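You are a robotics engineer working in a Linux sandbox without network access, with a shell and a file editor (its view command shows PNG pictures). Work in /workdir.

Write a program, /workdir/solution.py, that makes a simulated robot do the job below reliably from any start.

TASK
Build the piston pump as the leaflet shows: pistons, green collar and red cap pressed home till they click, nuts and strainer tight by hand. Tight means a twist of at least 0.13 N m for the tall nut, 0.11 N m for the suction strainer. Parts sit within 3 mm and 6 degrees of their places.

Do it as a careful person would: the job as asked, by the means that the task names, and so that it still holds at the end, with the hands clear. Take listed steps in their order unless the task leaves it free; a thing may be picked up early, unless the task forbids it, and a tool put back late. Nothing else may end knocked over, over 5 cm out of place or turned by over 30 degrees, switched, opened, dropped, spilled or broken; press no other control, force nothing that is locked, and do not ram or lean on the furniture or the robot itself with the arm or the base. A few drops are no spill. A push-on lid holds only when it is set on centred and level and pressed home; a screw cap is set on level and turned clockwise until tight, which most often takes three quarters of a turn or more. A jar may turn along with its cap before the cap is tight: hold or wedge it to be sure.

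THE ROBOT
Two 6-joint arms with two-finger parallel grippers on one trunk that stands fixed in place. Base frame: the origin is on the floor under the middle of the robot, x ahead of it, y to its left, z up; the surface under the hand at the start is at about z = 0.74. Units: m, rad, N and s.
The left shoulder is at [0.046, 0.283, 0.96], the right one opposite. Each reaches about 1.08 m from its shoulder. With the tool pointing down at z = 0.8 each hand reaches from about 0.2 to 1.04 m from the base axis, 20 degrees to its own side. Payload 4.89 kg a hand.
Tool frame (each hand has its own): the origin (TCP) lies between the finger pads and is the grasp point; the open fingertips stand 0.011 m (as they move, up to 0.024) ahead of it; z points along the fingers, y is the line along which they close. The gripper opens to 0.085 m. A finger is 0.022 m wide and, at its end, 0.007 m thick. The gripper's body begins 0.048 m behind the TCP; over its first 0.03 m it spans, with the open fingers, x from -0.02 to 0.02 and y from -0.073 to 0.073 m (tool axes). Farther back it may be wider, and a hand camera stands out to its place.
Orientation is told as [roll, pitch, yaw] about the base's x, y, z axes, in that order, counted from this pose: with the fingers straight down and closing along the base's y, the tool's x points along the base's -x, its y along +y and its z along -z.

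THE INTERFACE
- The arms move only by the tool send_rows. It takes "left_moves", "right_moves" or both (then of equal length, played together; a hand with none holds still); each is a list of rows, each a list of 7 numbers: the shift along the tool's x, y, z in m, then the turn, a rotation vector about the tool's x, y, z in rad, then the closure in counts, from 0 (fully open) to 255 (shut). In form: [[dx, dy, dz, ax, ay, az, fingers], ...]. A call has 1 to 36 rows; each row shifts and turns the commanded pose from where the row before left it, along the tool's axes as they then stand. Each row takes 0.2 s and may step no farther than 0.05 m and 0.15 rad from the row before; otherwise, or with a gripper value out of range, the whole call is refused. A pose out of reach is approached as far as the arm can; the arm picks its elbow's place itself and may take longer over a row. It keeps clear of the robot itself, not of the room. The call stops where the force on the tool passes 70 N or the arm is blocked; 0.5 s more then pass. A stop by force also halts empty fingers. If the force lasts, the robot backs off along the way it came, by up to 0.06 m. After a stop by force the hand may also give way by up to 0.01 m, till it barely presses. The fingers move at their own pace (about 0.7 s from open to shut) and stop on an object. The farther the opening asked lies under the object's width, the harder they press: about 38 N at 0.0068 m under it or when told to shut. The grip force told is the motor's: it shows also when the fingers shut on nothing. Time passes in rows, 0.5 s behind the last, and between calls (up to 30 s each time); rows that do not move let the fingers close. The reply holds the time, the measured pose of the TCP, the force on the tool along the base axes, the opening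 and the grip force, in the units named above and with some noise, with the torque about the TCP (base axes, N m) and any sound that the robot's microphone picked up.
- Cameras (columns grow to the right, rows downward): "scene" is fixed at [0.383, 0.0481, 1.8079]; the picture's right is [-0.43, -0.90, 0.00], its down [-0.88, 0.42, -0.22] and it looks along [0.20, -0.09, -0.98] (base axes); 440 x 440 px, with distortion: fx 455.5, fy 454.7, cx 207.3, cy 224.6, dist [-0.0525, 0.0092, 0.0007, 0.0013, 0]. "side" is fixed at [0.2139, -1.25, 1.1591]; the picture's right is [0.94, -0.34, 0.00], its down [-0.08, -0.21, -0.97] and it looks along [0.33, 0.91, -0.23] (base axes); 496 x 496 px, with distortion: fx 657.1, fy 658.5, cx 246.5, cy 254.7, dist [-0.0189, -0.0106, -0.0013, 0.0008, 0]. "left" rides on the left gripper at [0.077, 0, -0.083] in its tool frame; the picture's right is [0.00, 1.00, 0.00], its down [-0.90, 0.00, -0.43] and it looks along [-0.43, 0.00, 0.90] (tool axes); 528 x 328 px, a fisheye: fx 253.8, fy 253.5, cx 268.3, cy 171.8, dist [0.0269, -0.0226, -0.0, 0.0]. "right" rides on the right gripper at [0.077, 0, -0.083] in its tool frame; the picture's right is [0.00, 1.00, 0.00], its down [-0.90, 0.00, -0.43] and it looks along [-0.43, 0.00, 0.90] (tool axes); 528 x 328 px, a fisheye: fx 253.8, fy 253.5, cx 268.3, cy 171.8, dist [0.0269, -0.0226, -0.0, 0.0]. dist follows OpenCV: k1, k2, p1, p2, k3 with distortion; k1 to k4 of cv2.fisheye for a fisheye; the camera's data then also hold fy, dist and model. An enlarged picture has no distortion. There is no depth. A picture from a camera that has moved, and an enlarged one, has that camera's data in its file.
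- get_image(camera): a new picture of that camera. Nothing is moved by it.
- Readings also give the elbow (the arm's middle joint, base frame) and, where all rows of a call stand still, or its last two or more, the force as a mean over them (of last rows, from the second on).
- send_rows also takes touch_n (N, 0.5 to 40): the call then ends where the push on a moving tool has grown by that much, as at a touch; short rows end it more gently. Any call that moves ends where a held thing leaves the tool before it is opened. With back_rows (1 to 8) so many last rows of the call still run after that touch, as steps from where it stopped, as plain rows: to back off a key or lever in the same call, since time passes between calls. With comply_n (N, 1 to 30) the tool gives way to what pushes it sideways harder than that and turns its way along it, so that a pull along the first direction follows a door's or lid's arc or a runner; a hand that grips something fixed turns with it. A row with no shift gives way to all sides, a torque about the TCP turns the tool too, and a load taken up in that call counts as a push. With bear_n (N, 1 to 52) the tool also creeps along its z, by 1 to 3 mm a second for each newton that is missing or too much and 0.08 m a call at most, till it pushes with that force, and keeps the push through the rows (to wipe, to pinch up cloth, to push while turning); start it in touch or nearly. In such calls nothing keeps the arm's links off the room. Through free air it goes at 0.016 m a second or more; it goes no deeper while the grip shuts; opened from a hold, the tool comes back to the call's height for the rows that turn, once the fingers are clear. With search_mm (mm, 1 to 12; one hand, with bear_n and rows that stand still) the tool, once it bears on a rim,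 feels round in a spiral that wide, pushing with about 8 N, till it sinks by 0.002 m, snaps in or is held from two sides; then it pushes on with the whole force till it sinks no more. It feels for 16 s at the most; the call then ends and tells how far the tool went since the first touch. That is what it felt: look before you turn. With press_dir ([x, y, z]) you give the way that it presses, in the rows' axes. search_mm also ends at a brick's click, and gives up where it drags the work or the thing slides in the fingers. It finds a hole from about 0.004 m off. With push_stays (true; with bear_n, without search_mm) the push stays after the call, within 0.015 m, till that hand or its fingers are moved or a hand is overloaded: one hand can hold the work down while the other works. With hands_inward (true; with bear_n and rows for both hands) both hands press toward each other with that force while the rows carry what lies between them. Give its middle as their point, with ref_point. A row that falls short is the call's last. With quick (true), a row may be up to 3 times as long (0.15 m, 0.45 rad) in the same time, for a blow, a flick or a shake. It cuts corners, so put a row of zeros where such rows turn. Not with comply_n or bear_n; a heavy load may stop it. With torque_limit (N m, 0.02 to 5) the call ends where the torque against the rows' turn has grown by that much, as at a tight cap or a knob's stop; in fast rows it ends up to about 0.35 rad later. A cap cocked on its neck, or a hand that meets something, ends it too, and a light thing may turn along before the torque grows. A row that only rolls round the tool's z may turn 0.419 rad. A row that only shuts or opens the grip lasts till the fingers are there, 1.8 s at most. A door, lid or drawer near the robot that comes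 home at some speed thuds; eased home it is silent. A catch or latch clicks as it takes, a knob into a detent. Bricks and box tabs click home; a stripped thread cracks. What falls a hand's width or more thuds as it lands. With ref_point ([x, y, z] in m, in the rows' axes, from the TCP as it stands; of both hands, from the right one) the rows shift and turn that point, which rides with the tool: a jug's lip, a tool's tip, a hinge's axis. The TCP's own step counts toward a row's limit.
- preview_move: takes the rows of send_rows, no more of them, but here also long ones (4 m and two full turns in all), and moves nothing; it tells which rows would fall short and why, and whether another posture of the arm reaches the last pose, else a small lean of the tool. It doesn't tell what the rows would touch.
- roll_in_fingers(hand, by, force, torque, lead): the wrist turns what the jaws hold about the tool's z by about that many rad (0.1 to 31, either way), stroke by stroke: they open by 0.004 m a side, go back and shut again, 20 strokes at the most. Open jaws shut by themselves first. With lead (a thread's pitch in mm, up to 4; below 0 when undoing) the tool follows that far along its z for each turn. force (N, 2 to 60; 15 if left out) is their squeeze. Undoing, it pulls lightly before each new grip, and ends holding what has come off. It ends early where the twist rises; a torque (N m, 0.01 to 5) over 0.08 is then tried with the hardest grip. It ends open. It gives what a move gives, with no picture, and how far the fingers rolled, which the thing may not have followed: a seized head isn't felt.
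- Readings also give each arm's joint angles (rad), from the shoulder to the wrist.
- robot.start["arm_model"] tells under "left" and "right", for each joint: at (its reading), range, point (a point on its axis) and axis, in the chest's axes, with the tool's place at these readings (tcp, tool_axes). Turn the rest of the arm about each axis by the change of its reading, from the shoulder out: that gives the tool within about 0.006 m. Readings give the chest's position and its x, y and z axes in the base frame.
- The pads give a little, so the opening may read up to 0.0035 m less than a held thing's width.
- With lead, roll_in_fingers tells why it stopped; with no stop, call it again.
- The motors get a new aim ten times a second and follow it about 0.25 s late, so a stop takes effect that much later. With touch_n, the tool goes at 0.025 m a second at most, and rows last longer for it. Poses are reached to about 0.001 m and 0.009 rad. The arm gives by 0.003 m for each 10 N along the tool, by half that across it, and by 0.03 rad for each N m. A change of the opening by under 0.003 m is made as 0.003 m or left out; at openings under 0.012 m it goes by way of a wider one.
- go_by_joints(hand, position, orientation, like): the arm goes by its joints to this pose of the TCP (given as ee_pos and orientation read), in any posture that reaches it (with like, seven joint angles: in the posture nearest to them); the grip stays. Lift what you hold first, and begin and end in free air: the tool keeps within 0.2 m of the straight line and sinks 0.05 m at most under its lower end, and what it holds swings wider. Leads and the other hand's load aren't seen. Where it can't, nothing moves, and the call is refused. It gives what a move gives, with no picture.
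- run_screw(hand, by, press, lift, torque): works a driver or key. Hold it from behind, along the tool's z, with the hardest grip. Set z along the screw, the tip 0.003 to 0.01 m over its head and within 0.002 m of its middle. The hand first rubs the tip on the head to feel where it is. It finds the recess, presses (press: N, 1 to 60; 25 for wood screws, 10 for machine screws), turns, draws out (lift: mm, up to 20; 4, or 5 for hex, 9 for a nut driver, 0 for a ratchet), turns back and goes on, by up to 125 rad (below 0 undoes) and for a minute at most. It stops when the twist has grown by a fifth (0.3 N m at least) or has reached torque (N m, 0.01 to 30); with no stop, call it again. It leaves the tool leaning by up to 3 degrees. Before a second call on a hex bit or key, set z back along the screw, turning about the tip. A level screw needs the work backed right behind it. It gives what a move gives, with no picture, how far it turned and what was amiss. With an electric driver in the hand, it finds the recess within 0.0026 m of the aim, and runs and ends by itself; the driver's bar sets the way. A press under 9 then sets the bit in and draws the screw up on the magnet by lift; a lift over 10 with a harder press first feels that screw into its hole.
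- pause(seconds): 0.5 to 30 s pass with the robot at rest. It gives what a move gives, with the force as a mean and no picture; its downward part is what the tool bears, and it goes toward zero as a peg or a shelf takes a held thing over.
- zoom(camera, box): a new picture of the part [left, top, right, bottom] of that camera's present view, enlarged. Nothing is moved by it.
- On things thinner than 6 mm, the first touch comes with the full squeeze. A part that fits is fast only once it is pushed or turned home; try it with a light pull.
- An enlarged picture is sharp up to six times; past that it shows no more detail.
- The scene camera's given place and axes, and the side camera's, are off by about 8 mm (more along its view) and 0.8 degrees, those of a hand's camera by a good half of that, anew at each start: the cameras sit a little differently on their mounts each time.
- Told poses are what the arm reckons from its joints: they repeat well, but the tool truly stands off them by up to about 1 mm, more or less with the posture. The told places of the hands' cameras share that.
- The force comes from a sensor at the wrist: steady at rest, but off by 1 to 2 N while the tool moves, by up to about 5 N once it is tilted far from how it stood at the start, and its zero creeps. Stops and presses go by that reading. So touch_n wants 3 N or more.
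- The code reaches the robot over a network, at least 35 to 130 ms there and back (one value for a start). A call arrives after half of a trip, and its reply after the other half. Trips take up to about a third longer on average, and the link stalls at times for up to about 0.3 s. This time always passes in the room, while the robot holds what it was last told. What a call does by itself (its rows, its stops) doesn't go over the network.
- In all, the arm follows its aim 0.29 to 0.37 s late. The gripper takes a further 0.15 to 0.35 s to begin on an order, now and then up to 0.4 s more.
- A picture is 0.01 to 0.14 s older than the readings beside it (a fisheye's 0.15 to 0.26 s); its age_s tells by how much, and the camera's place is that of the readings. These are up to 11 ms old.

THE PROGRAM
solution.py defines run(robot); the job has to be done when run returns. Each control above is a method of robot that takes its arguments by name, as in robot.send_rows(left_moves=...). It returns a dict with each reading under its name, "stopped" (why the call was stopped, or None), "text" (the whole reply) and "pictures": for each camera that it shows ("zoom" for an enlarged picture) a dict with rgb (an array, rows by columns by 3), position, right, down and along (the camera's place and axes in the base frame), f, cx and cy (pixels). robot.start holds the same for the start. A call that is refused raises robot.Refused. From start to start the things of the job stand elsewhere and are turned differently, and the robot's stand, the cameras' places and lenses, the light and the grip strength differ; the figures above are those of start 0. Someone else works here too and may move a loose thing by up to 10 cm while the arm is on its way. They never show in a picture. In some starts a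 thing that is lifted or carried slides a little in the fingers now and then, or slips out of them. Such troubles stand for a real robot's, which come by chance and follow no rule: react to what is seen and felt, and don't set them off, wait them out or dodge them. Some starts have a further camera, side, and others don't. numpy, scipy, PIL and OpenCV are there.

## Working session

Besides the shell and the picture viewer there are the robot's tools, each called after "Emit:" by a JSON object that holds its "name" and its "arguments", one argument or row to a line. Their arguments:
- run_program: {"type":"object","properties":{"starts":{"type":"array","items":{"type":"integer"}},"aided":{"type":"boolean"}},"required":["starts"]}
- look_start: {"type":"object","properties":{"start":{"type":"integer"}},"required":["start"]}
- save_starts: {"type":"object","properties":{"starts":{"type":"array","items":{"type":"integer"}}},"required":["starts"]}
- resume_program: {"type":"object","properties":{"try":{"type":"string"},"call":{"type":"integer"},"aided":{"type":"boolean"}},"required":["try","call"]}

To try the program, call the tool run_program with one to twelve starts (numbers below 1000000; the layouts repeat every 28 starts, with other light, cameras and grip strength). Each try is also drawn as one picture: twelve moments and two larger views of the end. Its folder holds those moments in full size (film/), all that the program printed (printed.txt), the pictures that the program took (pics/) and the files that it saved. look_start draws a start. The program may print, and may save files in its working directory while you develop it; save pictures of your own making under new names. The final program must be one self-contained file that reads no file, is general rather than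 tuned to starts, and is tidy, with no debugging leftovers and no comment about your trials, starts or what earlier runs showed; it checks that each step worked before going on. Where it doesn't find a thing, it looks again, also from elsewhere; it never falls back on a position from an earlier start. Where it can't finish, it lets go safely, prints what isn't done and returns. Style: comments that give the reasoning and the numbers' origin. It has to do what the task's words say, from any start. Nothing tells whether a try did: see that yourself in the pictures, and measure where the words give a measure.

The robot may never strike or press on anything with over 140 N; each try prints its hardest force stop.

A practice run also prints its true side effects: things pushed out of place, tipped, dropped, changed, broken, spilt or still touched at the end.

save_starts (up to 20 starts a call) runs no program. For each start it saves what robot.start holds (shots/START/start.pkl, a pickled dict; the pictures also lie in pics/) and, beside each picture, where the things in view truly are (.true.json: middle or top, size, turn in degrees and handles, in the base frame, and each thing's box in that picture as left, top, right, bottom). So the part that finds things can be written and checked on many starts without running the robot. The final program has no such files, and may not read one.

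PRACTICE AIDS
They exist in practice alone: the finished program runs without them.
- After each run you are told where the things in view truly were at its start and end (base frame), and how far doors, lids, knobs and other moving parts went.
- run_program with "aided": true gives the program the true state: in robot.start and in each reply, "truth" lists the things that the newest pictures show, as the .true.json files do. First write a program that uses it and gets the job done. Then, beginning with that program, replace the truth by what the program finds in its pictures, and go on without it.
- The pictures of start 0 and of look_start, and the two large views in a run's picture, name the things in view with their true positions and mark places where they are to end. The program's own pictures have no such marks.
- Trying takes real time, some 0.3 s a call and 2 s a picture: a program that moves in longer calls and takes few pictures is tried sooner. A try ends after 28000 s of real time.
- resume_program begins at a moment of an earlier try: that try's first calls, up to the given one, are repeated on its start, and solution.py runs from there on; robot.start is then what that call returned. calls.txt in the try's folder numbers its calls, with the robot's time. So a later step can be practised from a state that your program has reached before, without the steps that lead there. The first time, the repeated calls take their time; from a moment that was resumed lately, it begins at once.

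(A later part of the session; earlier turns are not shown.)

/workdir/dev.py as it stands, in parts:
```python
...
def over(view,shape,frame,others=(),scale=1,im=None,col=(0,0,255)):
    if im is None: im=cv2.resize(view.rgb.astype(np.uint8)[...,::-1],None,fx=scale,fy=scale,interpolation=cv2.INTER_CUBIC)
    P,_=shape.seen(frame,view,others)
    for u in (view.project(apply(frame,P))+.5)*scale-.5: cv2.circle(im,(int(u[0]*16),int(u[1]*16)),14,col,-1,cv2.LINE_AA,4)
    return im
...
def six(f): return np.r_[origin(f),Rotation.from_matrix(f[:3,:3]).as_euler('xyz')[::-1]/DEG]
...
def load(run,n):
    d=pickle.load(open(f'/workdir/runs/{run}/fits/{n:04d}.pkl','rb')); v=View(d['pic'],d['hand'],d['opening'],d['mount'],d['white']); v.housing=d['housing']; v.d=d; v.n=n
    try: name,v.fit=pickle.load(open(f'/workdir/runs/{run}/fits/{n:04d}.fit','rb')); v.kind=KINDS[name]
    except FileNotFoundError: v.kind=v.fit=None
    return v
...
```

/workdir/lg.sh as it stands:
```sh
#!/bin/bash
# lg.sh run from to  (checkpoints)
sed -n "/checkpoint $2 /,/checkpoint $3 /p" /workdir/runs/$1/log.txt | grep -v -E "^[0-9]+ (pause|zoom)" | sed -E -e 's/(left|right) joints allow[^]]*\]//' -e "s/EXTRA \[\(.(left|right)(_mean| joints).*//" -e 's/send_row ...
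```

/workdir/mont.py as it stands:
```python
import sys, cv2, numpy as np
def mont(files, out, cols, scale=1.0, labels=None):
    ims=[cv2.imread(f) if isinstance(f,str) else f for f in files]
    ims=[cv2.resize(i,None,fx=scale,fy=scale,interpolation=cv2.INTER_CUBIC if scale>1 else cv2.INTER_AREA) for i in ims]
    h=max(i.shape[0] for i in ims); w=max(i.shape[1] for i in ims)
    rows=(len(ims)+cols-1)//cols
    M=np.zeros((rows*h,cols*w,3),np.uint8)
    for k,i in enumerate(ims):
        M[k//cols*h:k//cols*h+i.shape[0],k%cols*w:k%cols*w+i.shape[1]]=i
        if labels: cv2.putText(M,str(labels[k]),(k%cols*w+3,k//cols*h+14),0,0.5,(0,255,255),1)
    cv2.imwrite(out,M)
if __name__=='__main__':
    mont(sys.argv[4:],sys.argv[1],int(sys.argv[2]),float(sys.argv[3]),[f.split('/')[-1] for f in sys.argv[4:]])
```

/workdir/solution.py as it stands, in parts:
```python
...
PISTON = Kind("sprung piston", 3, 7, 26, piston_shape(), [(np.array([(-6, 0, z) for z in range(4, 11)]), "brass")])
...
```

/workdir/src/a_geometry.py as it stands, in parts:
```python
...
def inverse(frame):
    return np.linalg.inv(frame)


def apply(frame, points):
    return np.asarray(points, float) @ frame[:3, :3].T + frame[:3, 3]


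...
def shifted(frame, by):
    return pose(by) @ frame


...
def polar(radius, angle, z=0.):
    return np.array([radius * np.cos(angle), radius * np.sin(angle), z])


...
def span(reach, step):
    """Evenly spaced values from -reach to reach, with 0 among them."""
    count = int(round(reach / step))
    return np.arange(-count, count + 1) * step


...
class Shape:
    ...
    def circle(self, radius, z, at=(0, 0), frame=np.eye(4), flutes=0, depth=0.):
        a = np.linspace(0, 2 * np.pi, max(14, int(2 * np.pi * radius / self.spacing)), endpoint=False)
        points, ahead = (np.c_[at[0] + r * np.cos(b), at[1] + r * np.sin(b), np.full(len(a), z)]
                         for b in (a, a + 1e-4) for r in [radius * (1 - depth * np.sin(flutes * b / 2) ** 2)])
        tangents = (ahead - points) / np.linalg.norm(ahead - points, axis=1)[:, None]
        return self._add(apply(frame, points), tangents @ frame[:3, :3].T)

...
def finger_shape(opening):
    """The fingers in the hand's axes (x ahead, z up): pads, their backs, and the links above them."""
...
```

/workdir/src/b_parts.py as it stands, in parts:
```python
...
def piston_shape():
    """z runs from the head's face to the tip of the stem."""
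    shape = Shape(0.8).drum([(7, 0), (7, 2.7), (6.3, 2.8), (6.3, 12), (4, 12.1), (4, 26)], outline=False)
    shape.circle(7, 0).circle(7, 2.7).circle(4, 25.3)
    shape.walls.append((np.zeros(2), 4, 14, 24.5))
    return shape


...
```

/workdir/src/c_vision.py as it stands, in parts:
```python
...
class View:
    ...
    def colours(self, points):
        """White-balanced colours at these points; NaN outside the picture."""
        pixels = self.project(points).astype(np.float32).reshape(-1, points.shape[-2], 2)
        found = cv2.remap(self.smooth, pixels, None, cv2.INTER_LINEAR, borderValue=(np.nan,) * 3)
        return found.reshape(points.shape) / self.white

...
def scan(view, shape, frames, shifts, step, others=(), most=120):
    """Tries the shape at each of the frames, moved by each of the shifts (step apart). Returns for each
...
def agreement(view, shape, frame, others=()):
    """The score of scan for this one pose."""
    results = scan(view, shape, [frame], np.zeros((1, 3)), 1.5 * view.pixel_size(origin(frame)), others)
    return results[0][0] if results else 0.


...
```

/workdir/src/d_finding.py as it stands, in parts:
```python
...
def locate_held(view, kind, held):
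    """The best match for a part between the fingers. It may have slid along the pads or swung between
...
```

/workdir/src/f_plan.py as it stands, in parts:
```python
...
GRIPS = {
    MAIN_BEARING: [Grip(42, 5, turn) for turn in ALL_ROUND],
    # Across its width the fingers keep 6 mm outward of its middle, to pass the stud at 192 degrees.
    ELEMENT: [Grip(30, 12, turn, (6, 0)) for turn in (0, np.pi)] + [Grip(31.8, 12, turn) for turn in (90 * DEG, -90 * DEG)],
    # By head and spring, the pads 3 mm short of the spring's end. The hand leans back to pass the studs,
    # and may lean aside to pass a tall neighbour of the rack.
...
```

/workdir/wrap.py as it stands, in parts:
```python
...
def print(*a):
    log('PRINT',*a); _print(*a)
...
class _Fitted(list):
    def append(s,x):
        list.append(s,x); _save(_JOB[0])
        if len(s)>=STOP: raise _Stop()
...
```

```bash
cd /workdir && cat > t16.py <<'EOF'
from dev import *
ims=[]
for n in (195,198,202,233,236,264):
    v=load('013_start0',n); ims.append(v.rgb.astype(np.uint8)[...,::-1])
mont(ims,'v/a.png',3,1)
EOF
python3 t16.py; W=170 ./lg.sh 016_start5 5 7 | cut -c1-200;  W=170 ./lg.sh 016_start7 4 7 | cut -c1-200
```

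```text
==== checkpoint 5 call 178 real 365s
179 right=1 c=1 | t346 at[25.5 0.2 117.1 -0.1 -14.1 0.2] err[0.1 0.1 0.] F[0.8 0.3 0.5] Tq[-0.03 0.12 -0.01] w85.1 f0.1 
180 right=11 c=1 | t349 at[84.6 236.1 123.5 -0.4 -4.5 -0.1] err[-0.3 0.3 0.1] F[0.7 -0.3 0.7] Tq[0.06 0.08 0.04] w85.1 f0.0 
 fit@182 piston rack scan 0.86 q 0.93 in housing [108. 234.8 -0. 0. 0. -0.] in hand [13.9 -0.9 -124.8 0.4 4.5 0.1]
183 right=4 c=1 | t352 at[79. 234.7 65.3 0.1 -16.9 -0.1] err[0. -0. 0.2] F[0.9 -0.1 1.2] Tq[0.04 0.16 0.04] w85.1 f0.0 
184 right=1 c=183 | t353 at[79. 234.5 65.1 0.1 -16.9 -0.1] err[0. -0.2 -0.1] F[1.3 -0.3 1.3] Tq[0.07 0.22 0.05] w23.7 f0.0 
185 right=1 c=183 | t354 at[79.1 234.7 52.9 0.1 -16.9 -0.1] err[0.1 -0. -0.2] F[0.5 0. 1.1] Tq[0.01 0.11 0.02] w23.7 f0.1 
186 right=6 touch_n=5.0 c=183 | t356 at[79. 234.3 34.6 0.1 -16.9 -0.2] err[0. -0.4 -0.5] F[0.7 -0.3 1.1] Tq[0.05 0.11 0.04] w23.7 f0.0 
187 right=1 c=237 | t358 at[78.9 234.4 34.7 0.1 -16.9 -0.1] err[-0.1 -0.3 -0.4] F[0.6 0.3 1.3] Tq[0.01 0.11 0.01] w14.1 f24.6 
188 right=6 touch_n=10 c=237 | t360 at[62.3 234.9 34.1 0.1 -16.9 -0.1] err[0.3 0.1 -0.1] F[1.2 -0.5 0.4] Tq[0.1 0.16 0.03] w14.1 f24.3 
189 right=29 c=237 | t366 at[1. -1.5 91.6 119.9 -13.7 0.] err[0. 0.2 -0.1] F[0.4 -0.7 0.4] Tq[0.08 0.06 0.03] w14.1 f24.5 
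190 right=1 c=237 | t367 at[0.8 -1.6 66.3 119.9 -13.7 0.] err[-0.2 0.1 -0.4] F[0.5 -0.6 0.7] Tq[0.05 0.05 0.03] w14.1 f24.7 
191 right=18 touch_n=8 c=237 | t370 at[-0.5 0.8 66.7 120. -13.5 -0.1] err[7.6 -13.1 -0.] F[0.8 -1.5 -0.1] Tq[0.08 0.04 0.03] w14.1 f24.2 || stopped in row 7: TOUCH EXTRA 
192 right=5 bear_n=16 press_dir=[-0.97 0. 0.23] c=237 | t371 at[-0.7 1. 67.2 119.8 -13.2 0.2] err[-0.2 0.2 0.5] F[7.8 -13.8 -0.4] Tq[-0.08 -0.08 0.06] w14.1 f24.2 
193 right=5 bear_n=22 press_dir=[-0.97 0. 0.23] c=237 | t373 at[-2.6 3.6 66.7 119.9 -13.1 0.2] err[-1.9 2.6 -0.5] F[8. -16.1 -1.] Tq[-0.08 -0.06 0.11] w14.1 f24.0 
194 right=5 bear_n=28 press_dir=[-0.97 0. 0.23] c=237 | t375 at[-6.3 9.3 66.6 119.9 -13.1 0.4] err[-3.7 5.7 -0.1] F[7.1 -18.1 -0.5] Tq[-0.14 -0.02 0.15] w13.7 f24.2 
197 right=1 c=192 | t378 at[-6.2 9.3 66.4 119.9 -13. 0.3] err[0.1 0. -0.2] F[0.7 -1. 0.2] Tq[0.14 0.09 0.03] w20.7 f0.0 
198 right=2 c=192 | t379 at[-8.7 13.6 117. 120. -14. 0.] err[-2.4 4.3 0.4] F[0.6 -1. -0.1] Tq[0.11 0.08 0.] w20.7 f0.1 
==== checkpoint 6 call 200 real 411s
201 right=26 c=192 | t386 at[-184.7 -433.2 309.2 0. -0.1 0.2] err[0.1 0.6 -0.1] F[1.3 -0.2 -0.1] Tq[0.03 0.18 0.02] w20.7 f0.1 
202 left=1 c=1 | t388 at[-191.9 662.7 311.1 0.8 0.2 -0.1] err[0.1 -0. -0.2] F[-0.2 -1.1 -0.4] Tq[0.15 -0.02 0.03] w85.1 f0.1 
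203 left=18 c=1 | t393 at[79. 234.3 126.1 0.6 -4.2 0.] err[1.2 0.5 -0.8] F[-0.2 -1. -0.1] Tq[0.14 0. 0.05] w85.1 f0.1 
 fit@205 piston rack scan 0.76 q 0.92 in housing [105.8 236. 0. -0. 0. -0.] in hand [17.5 1.3 -127.9 -0.7 4.3 -0.]
206 left=3 c=1 | t396 at[76.7 282.7 65.5 0. -16.8 -0.2] err[-0. 0.7 0.4] F[-0.8 -1.6 0.4] Tq[0.21 -0.1 0.09] w85.1 f0.0 
207 left=1 c=183 | t398 at[76.6 282.6 65.4 0. -16.8 -0.1] err[-0.1 0.4 0.2] F[-0.5 -1.7 0.3] Tq[0.22 -0.06 0.09] w24.4 f0.1 
208 left=1 c=183 | t399 at[77.7 283. 53.3 0. -16.8 -0.1] err[1. 1. 0.2] F[-0.3 -2.2 0.] Tq[0.29 -0.05 0.12] w24.4 f0.0 
209 left=1 c=183 | t400 at[76.8 281.8 53.1 0. -16.8 -0.1] err[0.1 -0.2 -0.] F[-0.4 -1.5 0.] Tq[0.18 -0.05 0.09] w24.4 f0.0 
210 left=6 touch_n=5.0 c=183 | t402 at[76.8 282. 34.8 0. -17.2 0.] err[0.1 -0. -0.3] F[-0.4 -1.4 0.7] Tq[0.17 -0.03 0.1] w24.4 f0.0 
211 left=1 c=237 | t403 at[76.7 281.6 34.9 0. -17.2 0.] err[-0. -0.4 -0.2] F[-0.1 -2.1 0.7] Tq[0.2 0.04 0.11] w14.1 f24.4 
212 left=6 touch_n=10 c=237 | t405 at[60.8 281.9 33.6 -0. -17.2 0.] err[1.1 -0.1 -0.6] F[-0.4 -1.5 0.6] Tq[0.18 0. 0.09] w14.1 f24.1 
213 left=30 c=237 | t412 at[2.1 1.9 90.8 -120. -13.9 0.4] err[1.1 0.2 -1.] F[0.1 -1.2 -0.4] Tq[0.17 0.01 -0.01] w14.1 f24.7 
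214 left=1 c=237 | t413 at[5.2 -0.1 78.2 -120. -13.9 0.5] err[4.2 -1.8 11.4] F[5.3 -3.2 20.6] Tq[0.23 0.05 0.] w14.1 f24.4 
PRINT the left arm did not get where it was sent: out of reach
Traceback (most recent call last):
 File "solution.py", line 1249, in run
 try: _run(_Proxy(robot))
 ~~~~^^^^^^^^^^^^^^^
 File "solution.py", line 1158, in run
 job.build()
 ~~~~~~~~~^^
 File "solution.py", line 1144, in build
 getattr(self, step.method)(step)
 ~~~~~~~~~~~~~~~~~~~~~~~~~~^^^^^^
 File "solution.py", line 1072, in plug
 hand.settle(before)
 ~~~~~~~~~~~^^^^^^^^
 File "solution.py", line 744, in settle
 self.move(goal)
 ~~~~~~~~~^^^^^^
 File "solution.py", line 735, in move
 raise Trouble(f"the {self.side} arm did not get where it was sent: {stopped or 'out of reach'}")
<run_path>.Trouble: the left arm did not get where it was sent: out of reach

==== checkpoint 4 call 169 real 288s
170 right=17 c=139 | t287 at[-285.2 -436.7 310.7 0.1 -0.1 0.] err[1.1 -0.1 0.5] F[0.6 0.9 -0.1] Tq[-0.12 0.08 -0.02] w38.8 f0.2 
171 left=1 c=1 | t288 at[-284. 665.2 310.9 -0.1 0. -0.2] err[0.2 0. -0.6] F[0.9 -0.1 -0.3] Tq[0. 0.12 -0.01] w85.2 f0.0 
172 left=20 c=1 | t292 at[82.3 234.7 125.2 0.2 -4.2 0.] err[-1.3 -1.1 0.2] F[0.6 0.2 0.1] Tq[-0.04 0.09 0.] w85.2 f0.0 
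 fit@174 piston rack scan 0.86 q 0.92 in housing [107.2 235. -0. 0. 0. -0.] in hand [15.4 0.6 -126.5 -0.1 4.2 0.1]
175 left=4 c=1 | t295 at[77. 187.6 66.2 0. -17. -0.1] err[-1.1 -1.5 1.1] F[1.2 0.7 -0.1] Tq[-0.09 0.15 -0.03] w85.2 f0.1 
176 left=1 c=183 | t297 at[77.4 187.4 65.6 0. -16.9 -0.1] err[-0.4 -1.4 0.3] F[0.9 0.3 0.4] Tq[-0.04 0.14 -0.01] w24.0 f0.1 
177 left=1 c=183 | t298 at[77.7 188.3 53.1 0.2 -16.9 -0.1] err[-0.4 -0.8 0.] F[0.5 -0.4 0.3] Tq[0.04 0.08 0.01] w24.0 f0.0 
178 left=7 touch_n=5.0 c=183 | t300 at[77.5 188. 35.1 0. -16.9 -0.1] err[-0.6 -1.1 0.] F[0.5 -0.1 0.8] Tq[0.02 0.09 0.] w24.0 f0.1 
179 left=1 c=237 | t302 at[77.5 189. 35.3 0.3 -16.8 0.1] err[-0.6 -0.1 0.2] F[-1.5 3.2 0.6] Tq[0.13 0.08 0.08] w13.9 f23.3 
180 left=6 touch_n=10 c=237 | t303 at[61.2 187.5 34.5 0.2 -16.9 -0.1] err[0.1 -1.6 0.3] F[1.9 0.1 -0.4] Tq[-0.01 0.25 -0.02] w13.9 f23.9 
181 left=13 c=237 | t307 at[-1.9 -0.6 92.8 0. -14.1 0.] err[0. -0.6 1.1] F[1. -0.2 0.4] Tq[0.01 0.16 0.] w13.9 f23.4 
182 left=1 c=237 | t308 at[-2. -0.7 67.4 0. -14.1 0.] err[-0.1 -0.7 0.7] F[0.4 0.2 -0.8] Tq[-0.02 0.02 -0.02] w13.9 f23.9 
183 left=1 c=237 | t308 at[-2. -0.8 67.6 0. -14.1 0.] err[-0.1 -0.8 0.9] F[0.6 -0.1 -0.7] Tq[0.01 0.07 0.] w13.9 f23.8 
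184 left=1 c=237 | t309 at[-1.9 -0.8 67.6 0. -14.1 0.] err[0. -0.8 0.9] F[0. -0.1 -1.] Tq[0.01 -0.03 0.] w13.9 f23.9 
185 left=19 touch_n=8 c=237 | t314 at[12.8 -0.4 66.6 -0.1 -13.8 0.] err[-3.3 -0.4 -0.1] F[-1. -0.4 0.6] Tq[0.06 0. 0.] w13.9 f23.8 || stopped in row 19: TOUCH EXTRA [('st
186 left=5 bear_n=16 press_dir=[-0.97 0. 0.24] c=237 | t316 at[14.6 -0.5 66.6 -0.1 -13.1 0.] err[1.8 -0.1 0.] F[-14.6 1.9 3.7] Tq[0.09 0.36 0.09] w13.9 f23.6 
187 left=5 bear_n=22 press_dir=[-0.97 0. 0.23] c=237 | t318 at[19.2 -0.1 66.5 -0.1 -13. 0.] err[4.6 0.4 -0.1] F[-16. 4.8 5.4] Tq[-0.03 0.47 0.06] w13.9 f23.6 
188 left=5 bear_n=28 press_dir=[-0.97 0. 0.23] c=237 | t319 at[20.8 -0.2 66.6 0. -12.4 0.2] err[1.6 -0.1 0.1] F[-30.1 8.9 7.5] Tq[0.09 0.66 0.16] w13.9 f24.2 
191 left=1 c=192 | t322 at[19.3 0.4 66.6 0. -12.3 0.2] err[-1.5 0.6 0.] F[-1.9 0.6 0.9] Tq[0.09 0.01 -0.02] w20.4 f0.0 
192 left=2 c=192 | t324 at[29.8 0.4 115.4 -0.1 -13.7 -0.3] err[9. 0.6 -1.2] F[0.4 -0.7 0.2] Tq[0.11 0.06 0.01] w20.7 f0.0 
==== checkpoint 5 call 194 real 353s
195 left=27 c=192 | t331 at[-285.1 664.3 312.5 -0.1 -0.3 -0.1] err[-0.9 -0.9 0.9] F[0.5 -0.6 -0.5] Tq[0.08 0.05 -0.01] w20.7 f0.1 
196 right=1 c=1 | t332 at[-285.4 -436.7 310.6 0.1 0. 0.] err[0.7 -0.1 0.3] F[0.4 0.5 0.3] Tq[-0.06 0.05 -0.01] w85.2 f0.2 
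197 right=28 c=1 | t339 at[77.6 233.4 121.8 0. -4.4 -0.2] err[-1.2 1. -0.1] F[0.3 0.1 0.3] Tq[0. 0.03 -0.01] w85.2 f0.0 
 fit@199 piston rack scan 0.86 q 0.92 in housing [107.7 235.1 0. 0. 0. -0.] in hand [20.4 2.2 -123.8 0. 4.5 0.1]
200 right=4 c=1 | t342 at[78.1 235.6 65.4 0. -17. 0.1] err[-0.5 0.6 0.3] F[0.9 0.2 0.9] Tq[-0.01 0.15 -0.02] w85.2 f0.0 
201 right=1 c=183 | t344 at[78. 235.5 65.2 0.1 -17. 0.1] err[-0.5 0.4 0.] F[1.1 0.3 1.] Tq[-0.03 0.18 -0.03] w24.5 f0.0 
202 right=1 c=183 | t345 at[78. 235.3 52.8 0. -17. 0.1] err[-0.6 0.3 -0.3] F[1.3 -0.1 1.] Tq[0.02 0.2 0.01] w24.5 f0.0 
203 right=6 touch_n=5.0 c=183 | t346 at[77.9 235.4 34.4 0.1 -17. 0.1] err[-0.7 0.4 -0.7] F[1.1 -0.1 -0.1] Tq[0.03 0.13 -0.02] w24.5 f0.1 
204 right=1 c=237 | t348 at[77.9 234.9 34.5 0. -16.9 0.1] err[-0.7 -0.1 -0.6] F[0.7 -0.4 -0.2] Tq[-0.02 0.09 -0.05] w13.9 f23.3 
205 right=6 touch_n=10 c=237 | t350 at[61.4 235.2 34.5 0. -17. 0.1] err[-0.2 0.2 0.3] F[0.5 0.5 1.1] Tq[-0.03 0.11 -0.05] w13.9 f23.1 
206 right=29 c=237 | t356 at[1.1 -1.6 92.1 120.2 -14. 0.1] err[0.1 0.1 0.3] F[0.4 1.1 -1.] Tq[-0.12 0.07 0.01] w13.9 f22.8 
207 right=1 c=237 | t357 at[0.9 -1.5 66.5 120.2 -14. 0.1] err[-0.1 0.2 -0.3] F[0.7 0.6 -0.8] Tq[-0.06 0.09 0.03] w13.9 f23.0 
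208 right=18 touch_n=8 c=237 | t360 at[-1.1 2.8 66.7 120.1 -13.6 0.1] err[6.9 -11.1 -0.1] F[1.5 -0.6 -0.7] Tq[-0.06 0.1 0.] w13.9 f23.1 || stopped in row 10: TOUCH EXTRA 
209 right=5 bear_n=16 press_dir=[-0.97 -0. 0.23] c=237 | t361 at[-2.5 4.9 67. 119.7 -13.3 0.] err[-1.4 2.1 0.3] F[9.2 -11.2 -1.9] Tq[-0.28 -0.07 -0.08] w13.9 f22.9 
210 right=5 bear_n=22 press_dir=[-0.97 0.01 0.23] c=237 | t363 at[-5.4 10. 67.2 119.7 -13.3 0.] err[-2.9 5.1 0.2] F[8.8 -12. -2.3] Tq[-0.32 -0.08 -0.07] w13.6 f22.7 
211 right=5 bear_n=28 press_dir=[-0.97 0.01 0.23] c=237 | t365 at[-9.7 17.2 67.9 119.7 -13. 0.1] err[-4.3 7.2 0.7] F[10.9 -17.3 0.1] Tq[-0.52 -0.12 0.] w13.6 f22.2 
214 right=1 c=192 | t368 at[-10. 15.9 67.7 119.7 -13.1 -0.2] err[-0.3 -1.3 -0.2] F[-1.6 -2.6 0.2] Tq[-0.02 -0.04 -0.07] w20.1 f0.1 
215 right=2 c=192 | t369 at[-14.3 24.9 117.4 120.1 -14. 0.] err[-4.6 7.7 -0.5] F[0.8 1.4 -1.4] Tq[-0.12 0.13 0.01] w20.7 f0.1 
==== checkpoint 6 call 217 real 407s
218 right=26 c=192 | t376 at[-285.8 -437.5 309.1 -0.1 0.1 0.3] err[0.5 -0.9 -1.1] F[0.7 1.2 -0.1] Tq[-0.16 0.11 0.] w20.7 f0.0 
219 left=1 c=1 | t377 at[-285. 664.5 312.3 -0.1 -0.2 -0.] err[-0.4 -0.2 0.3] F[0.7 0.7 -0.4] Tq[-0.1 0.09 -0.01] w84.3 f0.0 
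220 left=20 c=1 | t382 at[86.1 236.4 127.1 0.2 -4.4 0.2] err[-0.7 -1.4 0.7] F[0.2 -0.6 -0.1] Tq[0.07 0.02 0.01] w84.3 f0.0 
 fit@222 piston rack scan 0.88 q 0.93 in housing [107.4 235.1 0. 0. 0. -0.] in hand [11.1 -2.2 -128.6 -0.2 4.5 -0.2]
223 left=4 c=1 | t385 at[77.9 280.5 65.7 0. -17. -0.3] err[-0.4 -0.6 0.6] F[0.5 -0.9 0.3] Tq[0.12 0.07 0.04] w84.3 f0.0 
224 left=1 c=183 | t387 at[78. 280.7 65.7 0. -17. -0.2] err[-0.2 -0.3 0.4] F[0.5 -1.1 0.6] Tq[0.15 0.09 0.03] w23.6 f0.1 
225 left=1 c=183 | t388 at[78.2 280.7 53.1 0. -16.9 -0.2] err[-0.1 -0.4 -0.] F[0.1 0.9 0.2] Tq[-0.13 0.02 -0.04] w23.6 f0.1 
226 left=7 touch_n=5.0 c=183 | t390 at[78.9 280.5 35.8 0. -16.9 -0.2] err[0.6 -0.6 0.7] F[0.5 0. 0.9] Tq[0.01 0.1 0.] w23.6 f0.1 
227 left=1 c=237 | t391 at[78.8 280.8 36. -0.1 -17.1 0.4] err[0.5 -0.3 0.9] F[0. 1.8 0.5] Tq[0.07 0.04 0.05] w13.9 f24.6 
228 left=6 touch_n=10 c=237 | t393 at[61.9 280.3 34.9 -0.2 -17.1 0.3] err[0.5 -0.8 0.7] F[1.1 -0.5 0.2] Tq[0.07 0.15 0.01] w13.9 f24.5 
229 left=30 c=237 | t400 at[1.5 1.4 92.4 -119.9 -14.1 0.3] err[0.5 -0.3 0.7] F[-0.2 -0.2 0.] Tq[0.03 -0.04 -0.01] w13.9 f24.5 
230 left=1 c=237 | t401 at[2.2 0. 79.8 -120. -14.2 0.5] err[1.2 -1.7 13.1] F[-0.8 -4.4 24.2] Tq[0.13 0.15 0.01] w13.9 f24.8 
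PRINT the left arm did not get where it was sent: out of reach
Traceback (most recent call last):
 File "solution.py", line 1249, in run
 try: _run(_Proxy(robot))
 ~~~~^^^^^^^^^^^^^^^
 File "solution.py", line 1158, in run
 job.build()
 ~~~~~~~~~^^
 File "solution.py", line 1144, in build
 getattr(self, step.method)(step)
 ~~~~~~~~~~~~~~~~~~~~~~~~~~^^^^^^
 File "solution.py", line 1072, in plug
 hand.settle(before)
 ~~~~~~~~~~~^^^^^^^^
 File "solution.py", line 744, in settle
 self.move(goal)
 ~~~~~~~~~^^^^^^
 File "solution.py", line 735, in move
 raise Trouble(f"the {self.side} arm did not get where it was sent: {stopped or 'out of reach'}")
<run_path>.Trouble: the left arm did not get where it was sent: out of reach
```

View /workdir/v/a.png

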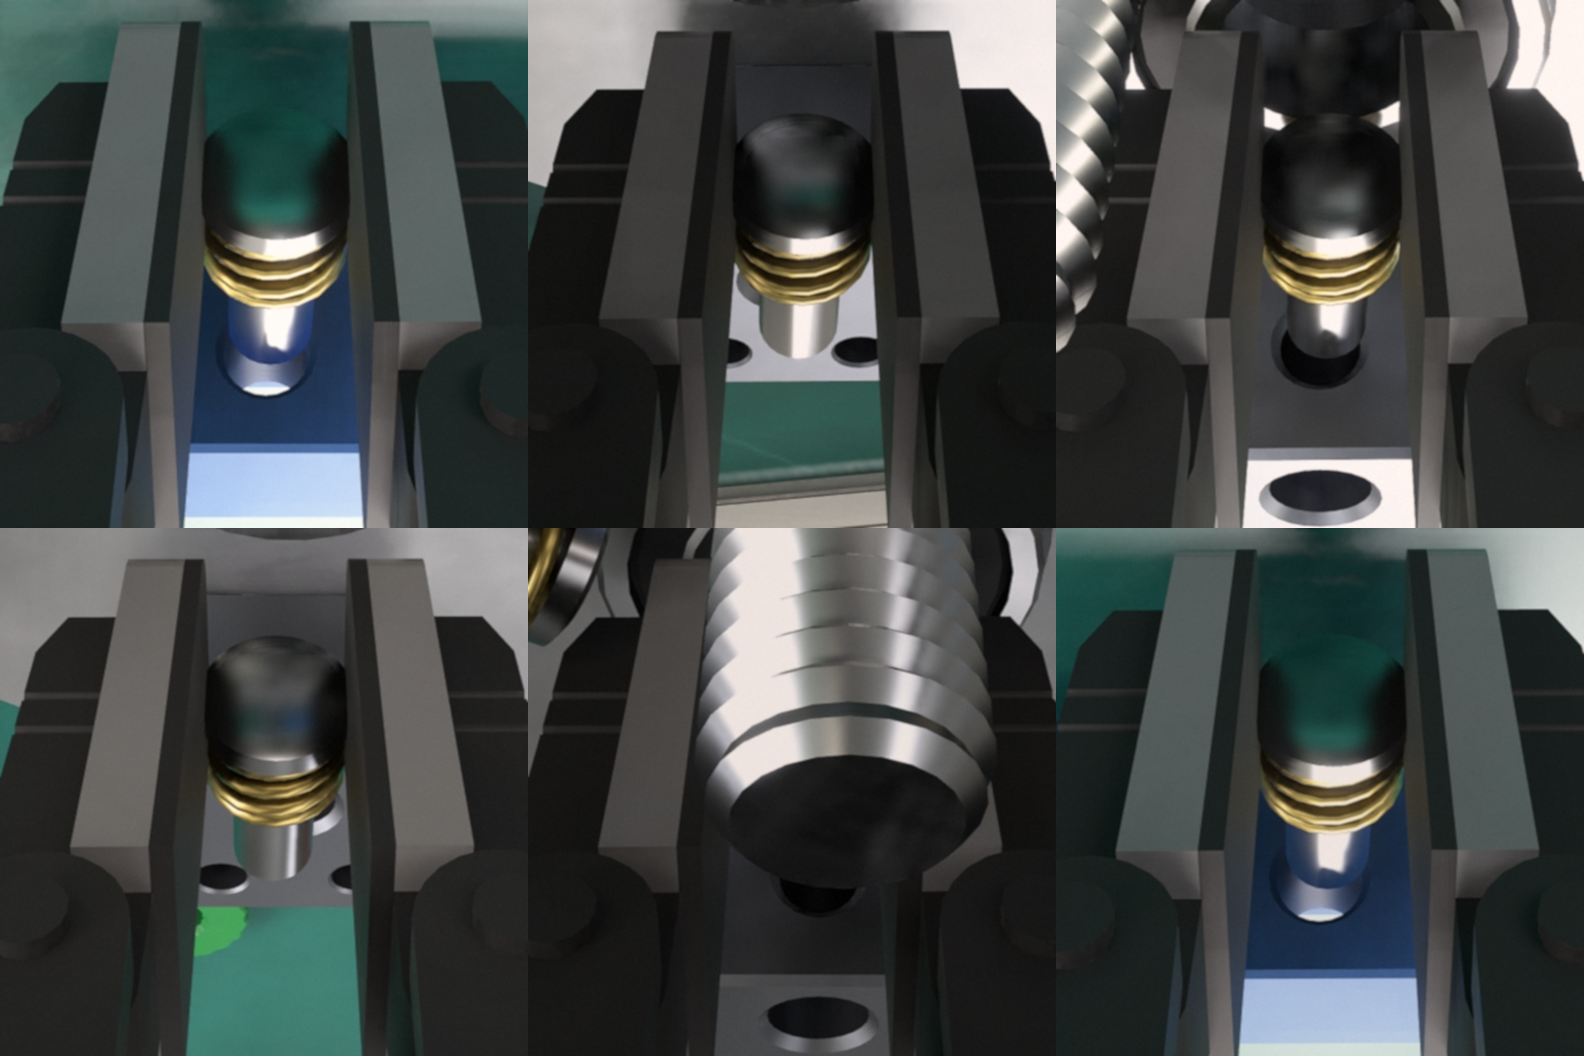

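```bash
cd /workdir && cat > t16.py <<'EOF'
from dev import *
ims=[]
for n in (192,195,198,202,233,264):
    v=load('013_start0',n)
    off=np.array(v.d['pic']['position'])*1e3-(v.hand_pose@[-77,0,83,1])[:3]
    v.hand_pose=shifted(v.hand_pose,off); v.fingers=[(finger_shape(v.opening),v.hand_pose)]
    held=inverse(GRIPS[PISTON][1].frame)
    t=locate_held(v,PISTON,held)
    print(n,six(inverse(held)@inverse(v.hand_pose)@t.frame),t.quality,agreement(v,PISTON.shape,v.hand_pose@held))
    im=over(v,PISTON.shape,v.hand_pose@held,scale=1.5); im=over(v,PISTON.shape,t.frame,scale=1.5,im=im,col=(0,255,255))
    ims.append(im[120:640,170:690])
mont(ims,'v/a.png',3,1)
EOF
python3 t16.py
```

```text
Traceback (most recent call last):
  File "/workdir/t16.py", line 6, in <module>
    v.hand_pose=shifted(v.hand_pose,off); v.fingers=[(finger_shape(v.opening),v.hand_pose)]
                                                                   ^^^^^^^^^
AttributeError: 'View' object has no attribute 'opening'
```

View /workdir/v/a.png

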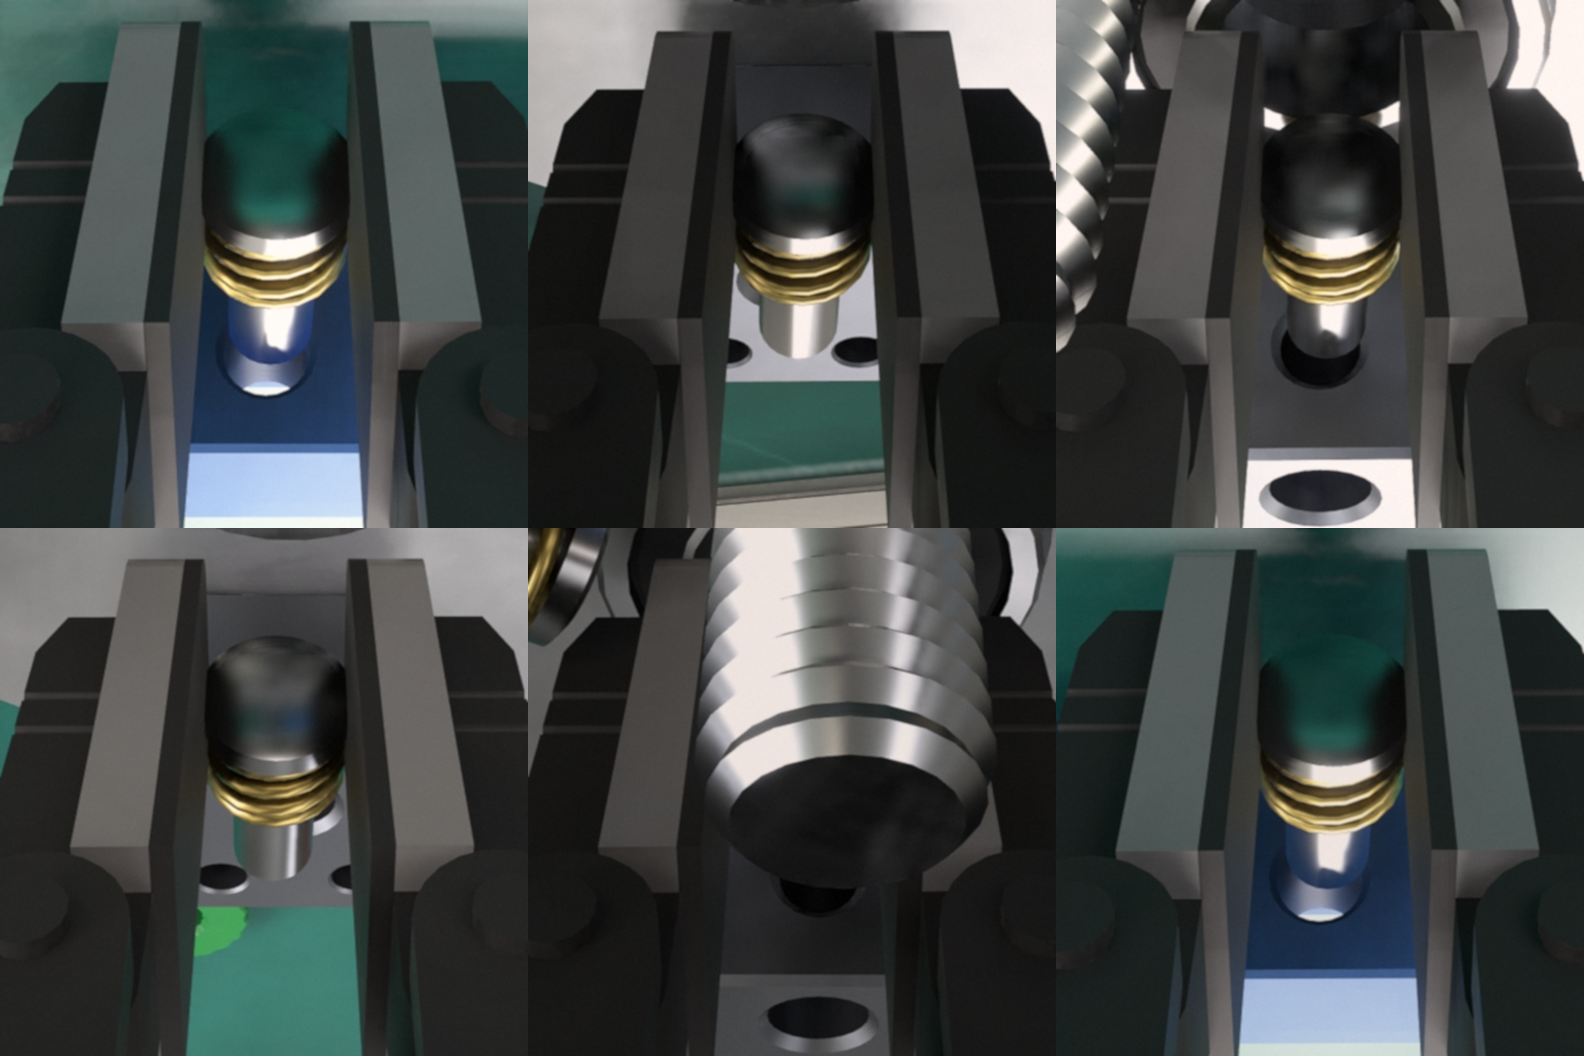

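```bash
cd /workdir && sed -i "s/finger_shape(v.opening)/finger_shape(v.d['opening'])/" t16.py && python3 t16.py
```

```text
192 [-5.38  0.32 -3.9  -0.02  8.42 -0.06] 0.362284300327301 0.051392070949077606
195 [-1.13 -0.11  4.8   0.02  7.16  0.07] 0.4765700052664118 0.067815400660038
198 [-6.11 -0.2  -3.65 -0.02  7.21 -0.07] 0.4137180625524336 0.09714271128177643
202 [-2.81 -0.14  5.45 -0.    3.78 -0.01] 0.3534586914231844 0.029806900769472122
233 [ 3.65  0.06 -8.41  0.01  6.29  0.05] 0.22303598044456635 0.2129276841878891
264 [-1.86 -0.26  3.51  0.    7.68  0.01] 0.45228473075385234 0.01858966052532196
```

View /workdir/v/a.png

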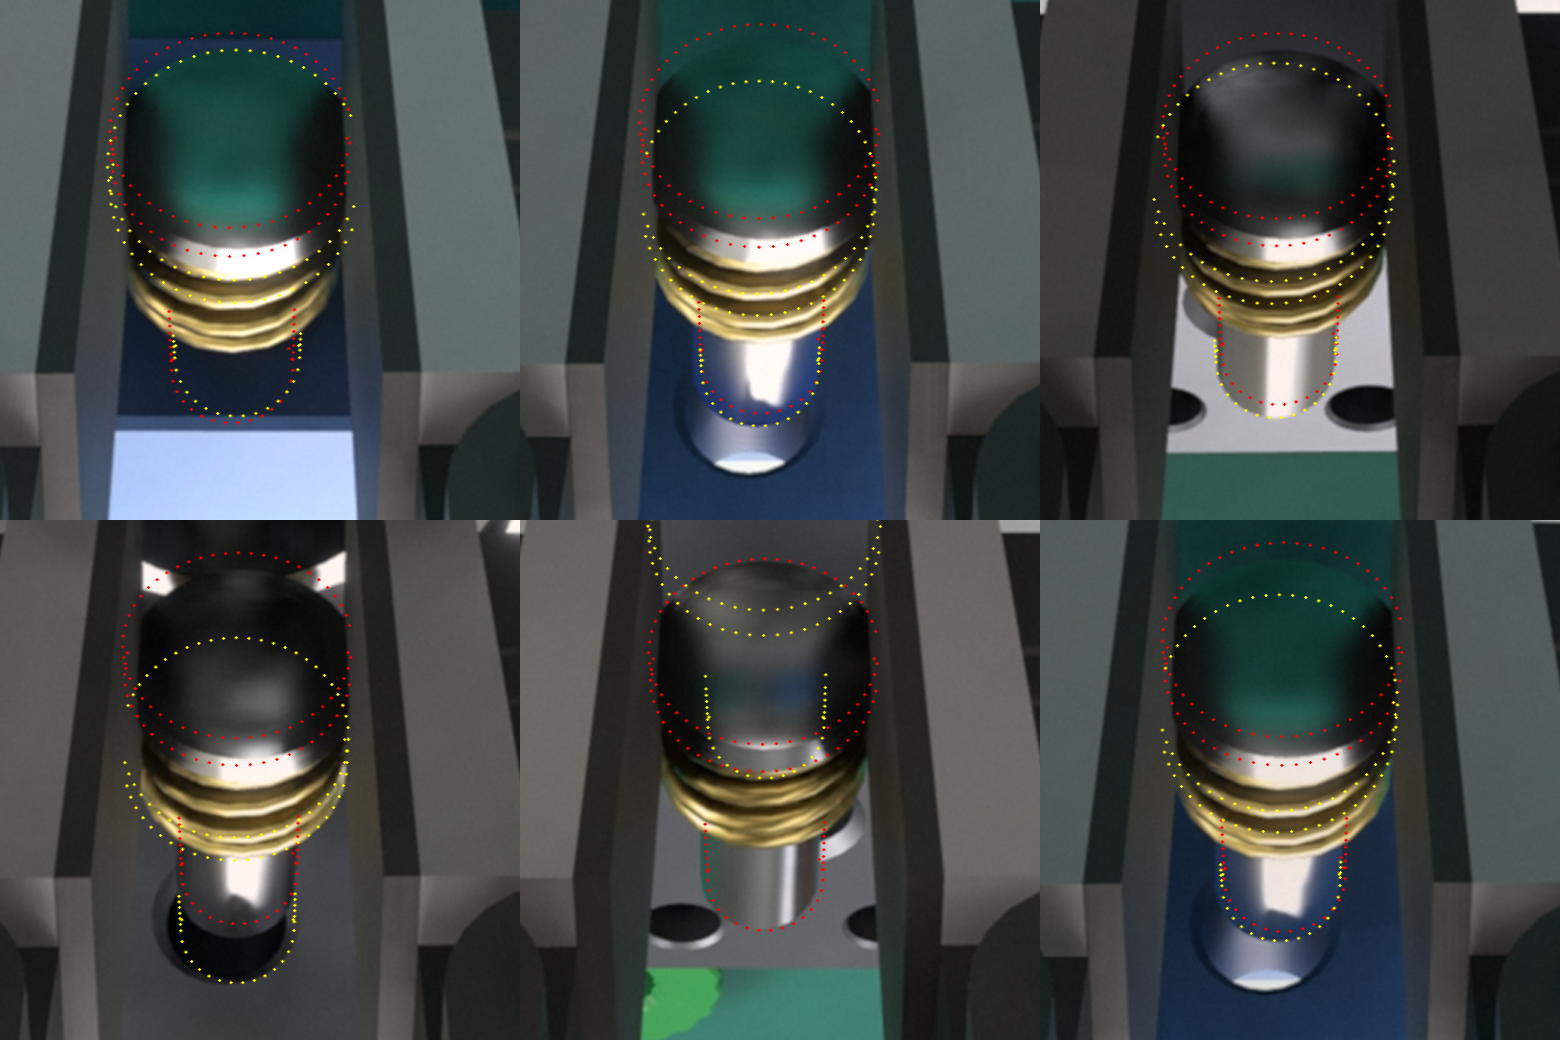

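```bash
cd /workdir && cat > t16.py <<'EOF'
from dev import *
V=[]
for n in (195,198,202,230,233,264,267):
    v=load('013_start0',n)
    off=np.array(v.d['pic']['position'])*1e3-(v.hand_pose@[-77,0,83,1])[:3]
    v.hand_pose=shifted(v.hand_pose,off); v.fingers=[(finger_shape(v.d['opening']),v.hand_pose)]
    held=inverse(GRIPS[PISTON][1].frame); f=v.hand_pose@held
    sh=np.array([x*f[:3,2]+y*f[:3,1] for x in span(2.2,.1) for y in span(.6,.2)])
    sc,f2=scan(v,PISTON.shape,[f],sh,.2)[0]
    print(n,round(sc,2),six(inverse(f)@f2))
    # brightness profile along top generator
    zs=np.arange(0,15,.4); P=np.array([[polar(6.5,a,z) for a in np.pi+span(.5,.1)] for z in zs])
    c=v.colours(apply(f2,P)).mean(1); print(np.round(c[:,0]*10).astype(int)); V.append((v,f2))
print(np.round(zs,1))
ims=[]
for v,f in V[:6]:
    s=piston_shape()
    for z in (5.5,8.5,11.5): s.circle(6.5,z)
    ims.append(over(v,s,f,scale=1.5)[120:640,170:690])
mont(ims,'v/a.png',3,1)
EOF
python3 t16.py
```

```text
195 0.31 [ 0.  0.  2.  0.  0. -0.]
[ 6  7 11 14 15 15 15 15 16 14  7  5  6  6 10 14 15  9  5  6  6 10 13 16 13 11 14 16 14 11 11 11 10 10 10 10 10 10]
198 0.39 [ 0.   0.2  1.8  0.   0.  -0. ]
[ 4  5  7 11 13 13 13 13 13 13  8  3  3  4  5  8 12 10  4  3  3  5  7 11 12  8  8 11 13 11 11 11 11 11 11 11 11 11]
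202 0.37 [ 0.   0.2  2.   0.   0.  -0. ]
[ 7  8 11 14 14 15 15 15 15 14  7  5  5  6  9 12 15  9  5  5  6  9 12 15 12 10 13 15 13 10 10 10 10 10  9  9  9  9]
230 0.34 [ 0.   0.2  0.9  0.   0.  -0. ]
[ 5  6 11 15 15 15 15 16 16 14  8  5  6  6  9 13 15  9  5  6  6  9 13 15 12 11 13 16 13 11 11 11 11 11 10 10 10 10]
233 0.32 [ 0.  -0.2  0.3  0.   0.   0. ]
[ 6  7  8  6  7  7  7  7  8  8  4  2  5  8  8 10 10  6  3  5  8 10 13 12  9 10 12 11  8  7  7  7  7  7  7  7  7  7]
264 0.3 [ 0.   0.2  2.  -0.   0.   0. ]
[ 5  6 11 14 14 15 15 15 15 12  6  5  5  6 10 13 12  7  5  5  6 10 13 13 10 11 14 14 11 10 10 10  9  9  9  9  9  9]
267 0.38 [ 0.   0.   1.4  0.   0.  -0. ]
[ 6  6  6  7  7  7  8 10 10  6  3  4  6  8 10 11  7  3  4  6  8 10 11  9 10 11 11  9  7  7  7  7  7  7  7  7  7  7]
[ 0.   0.4  0.8  1.2  1.6  2.   2.4  2.8  3.2  3.6  4.   4.4  4.8  5.2  5.6  6.   6.4  6.8  7.2  7.6  8.   8.4  8.8  9.2  9.6 10.  10.4 10.8 11.2 11.6 12.  12.4 12.8
 13.2 13.6 14.  14.4 14.8]
```

```bash
cd /workdir && python3 - <<'EOF'
import cv2,json,numpy as np
im=cv2.imread('start0/pics/000_side.png'); c=json.load(open('start0/pics/000_side.json')); print(c)
R=np.array([c['right'],c['down'],c['along']]); p=np.array(c['position'])
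def pr(P):
    q=R@(np.array(P)-p); return np.array([c['cx'],c['cy']])+c['f']*q[:2]/q[2]
T=np.array([0.5145,-0.2221,1.0832]); u=pr(T+[-0.03,0,0.08]); S=5
x0,y0=int(u[0])-90,int(u[1])-90
o=cv2.resize(im[y0:y0+180,x0:x0+180],None,fx=S,fy=S,interpolation=cv2.INTER_CUBIC)
for x in range(-120,61,20):
    for z in range(0,161,20):
        v=(pr(T+[x/1e3,0,z/1e3])-[x0,y0]+.5)*S; cv2.circle(o,(int(v[0]),int(v[1])),3 if x or z else 6,(0,0,255) if x else (0,255,255),-1)
v=(pr(T+[-.077,0,.083])-[x0,y0]+.5)*S; cv2.circle(o,(int(v[0]),int(v[1])),6,(0,255,0),-1)
cv2.imwrite('v/a.png',o)
EOF
```

```text
{'position': [0.2139, -1.25, 1.1591], 'right': [0.9394, -0.3427, 0.0], 'down': [-0.078, -0.2138, -0.9738], 'along': [0.3337, 0.9148, -0.2275], 'f': 657.1, 'cx': 246.5, 'cy': 254.7, 'fy': 658.5, 'dist': [-0.0189, -0.0106, -0.0013, 0.0008, 0], 'model': 'radial', 'age_s': 0.073}
```

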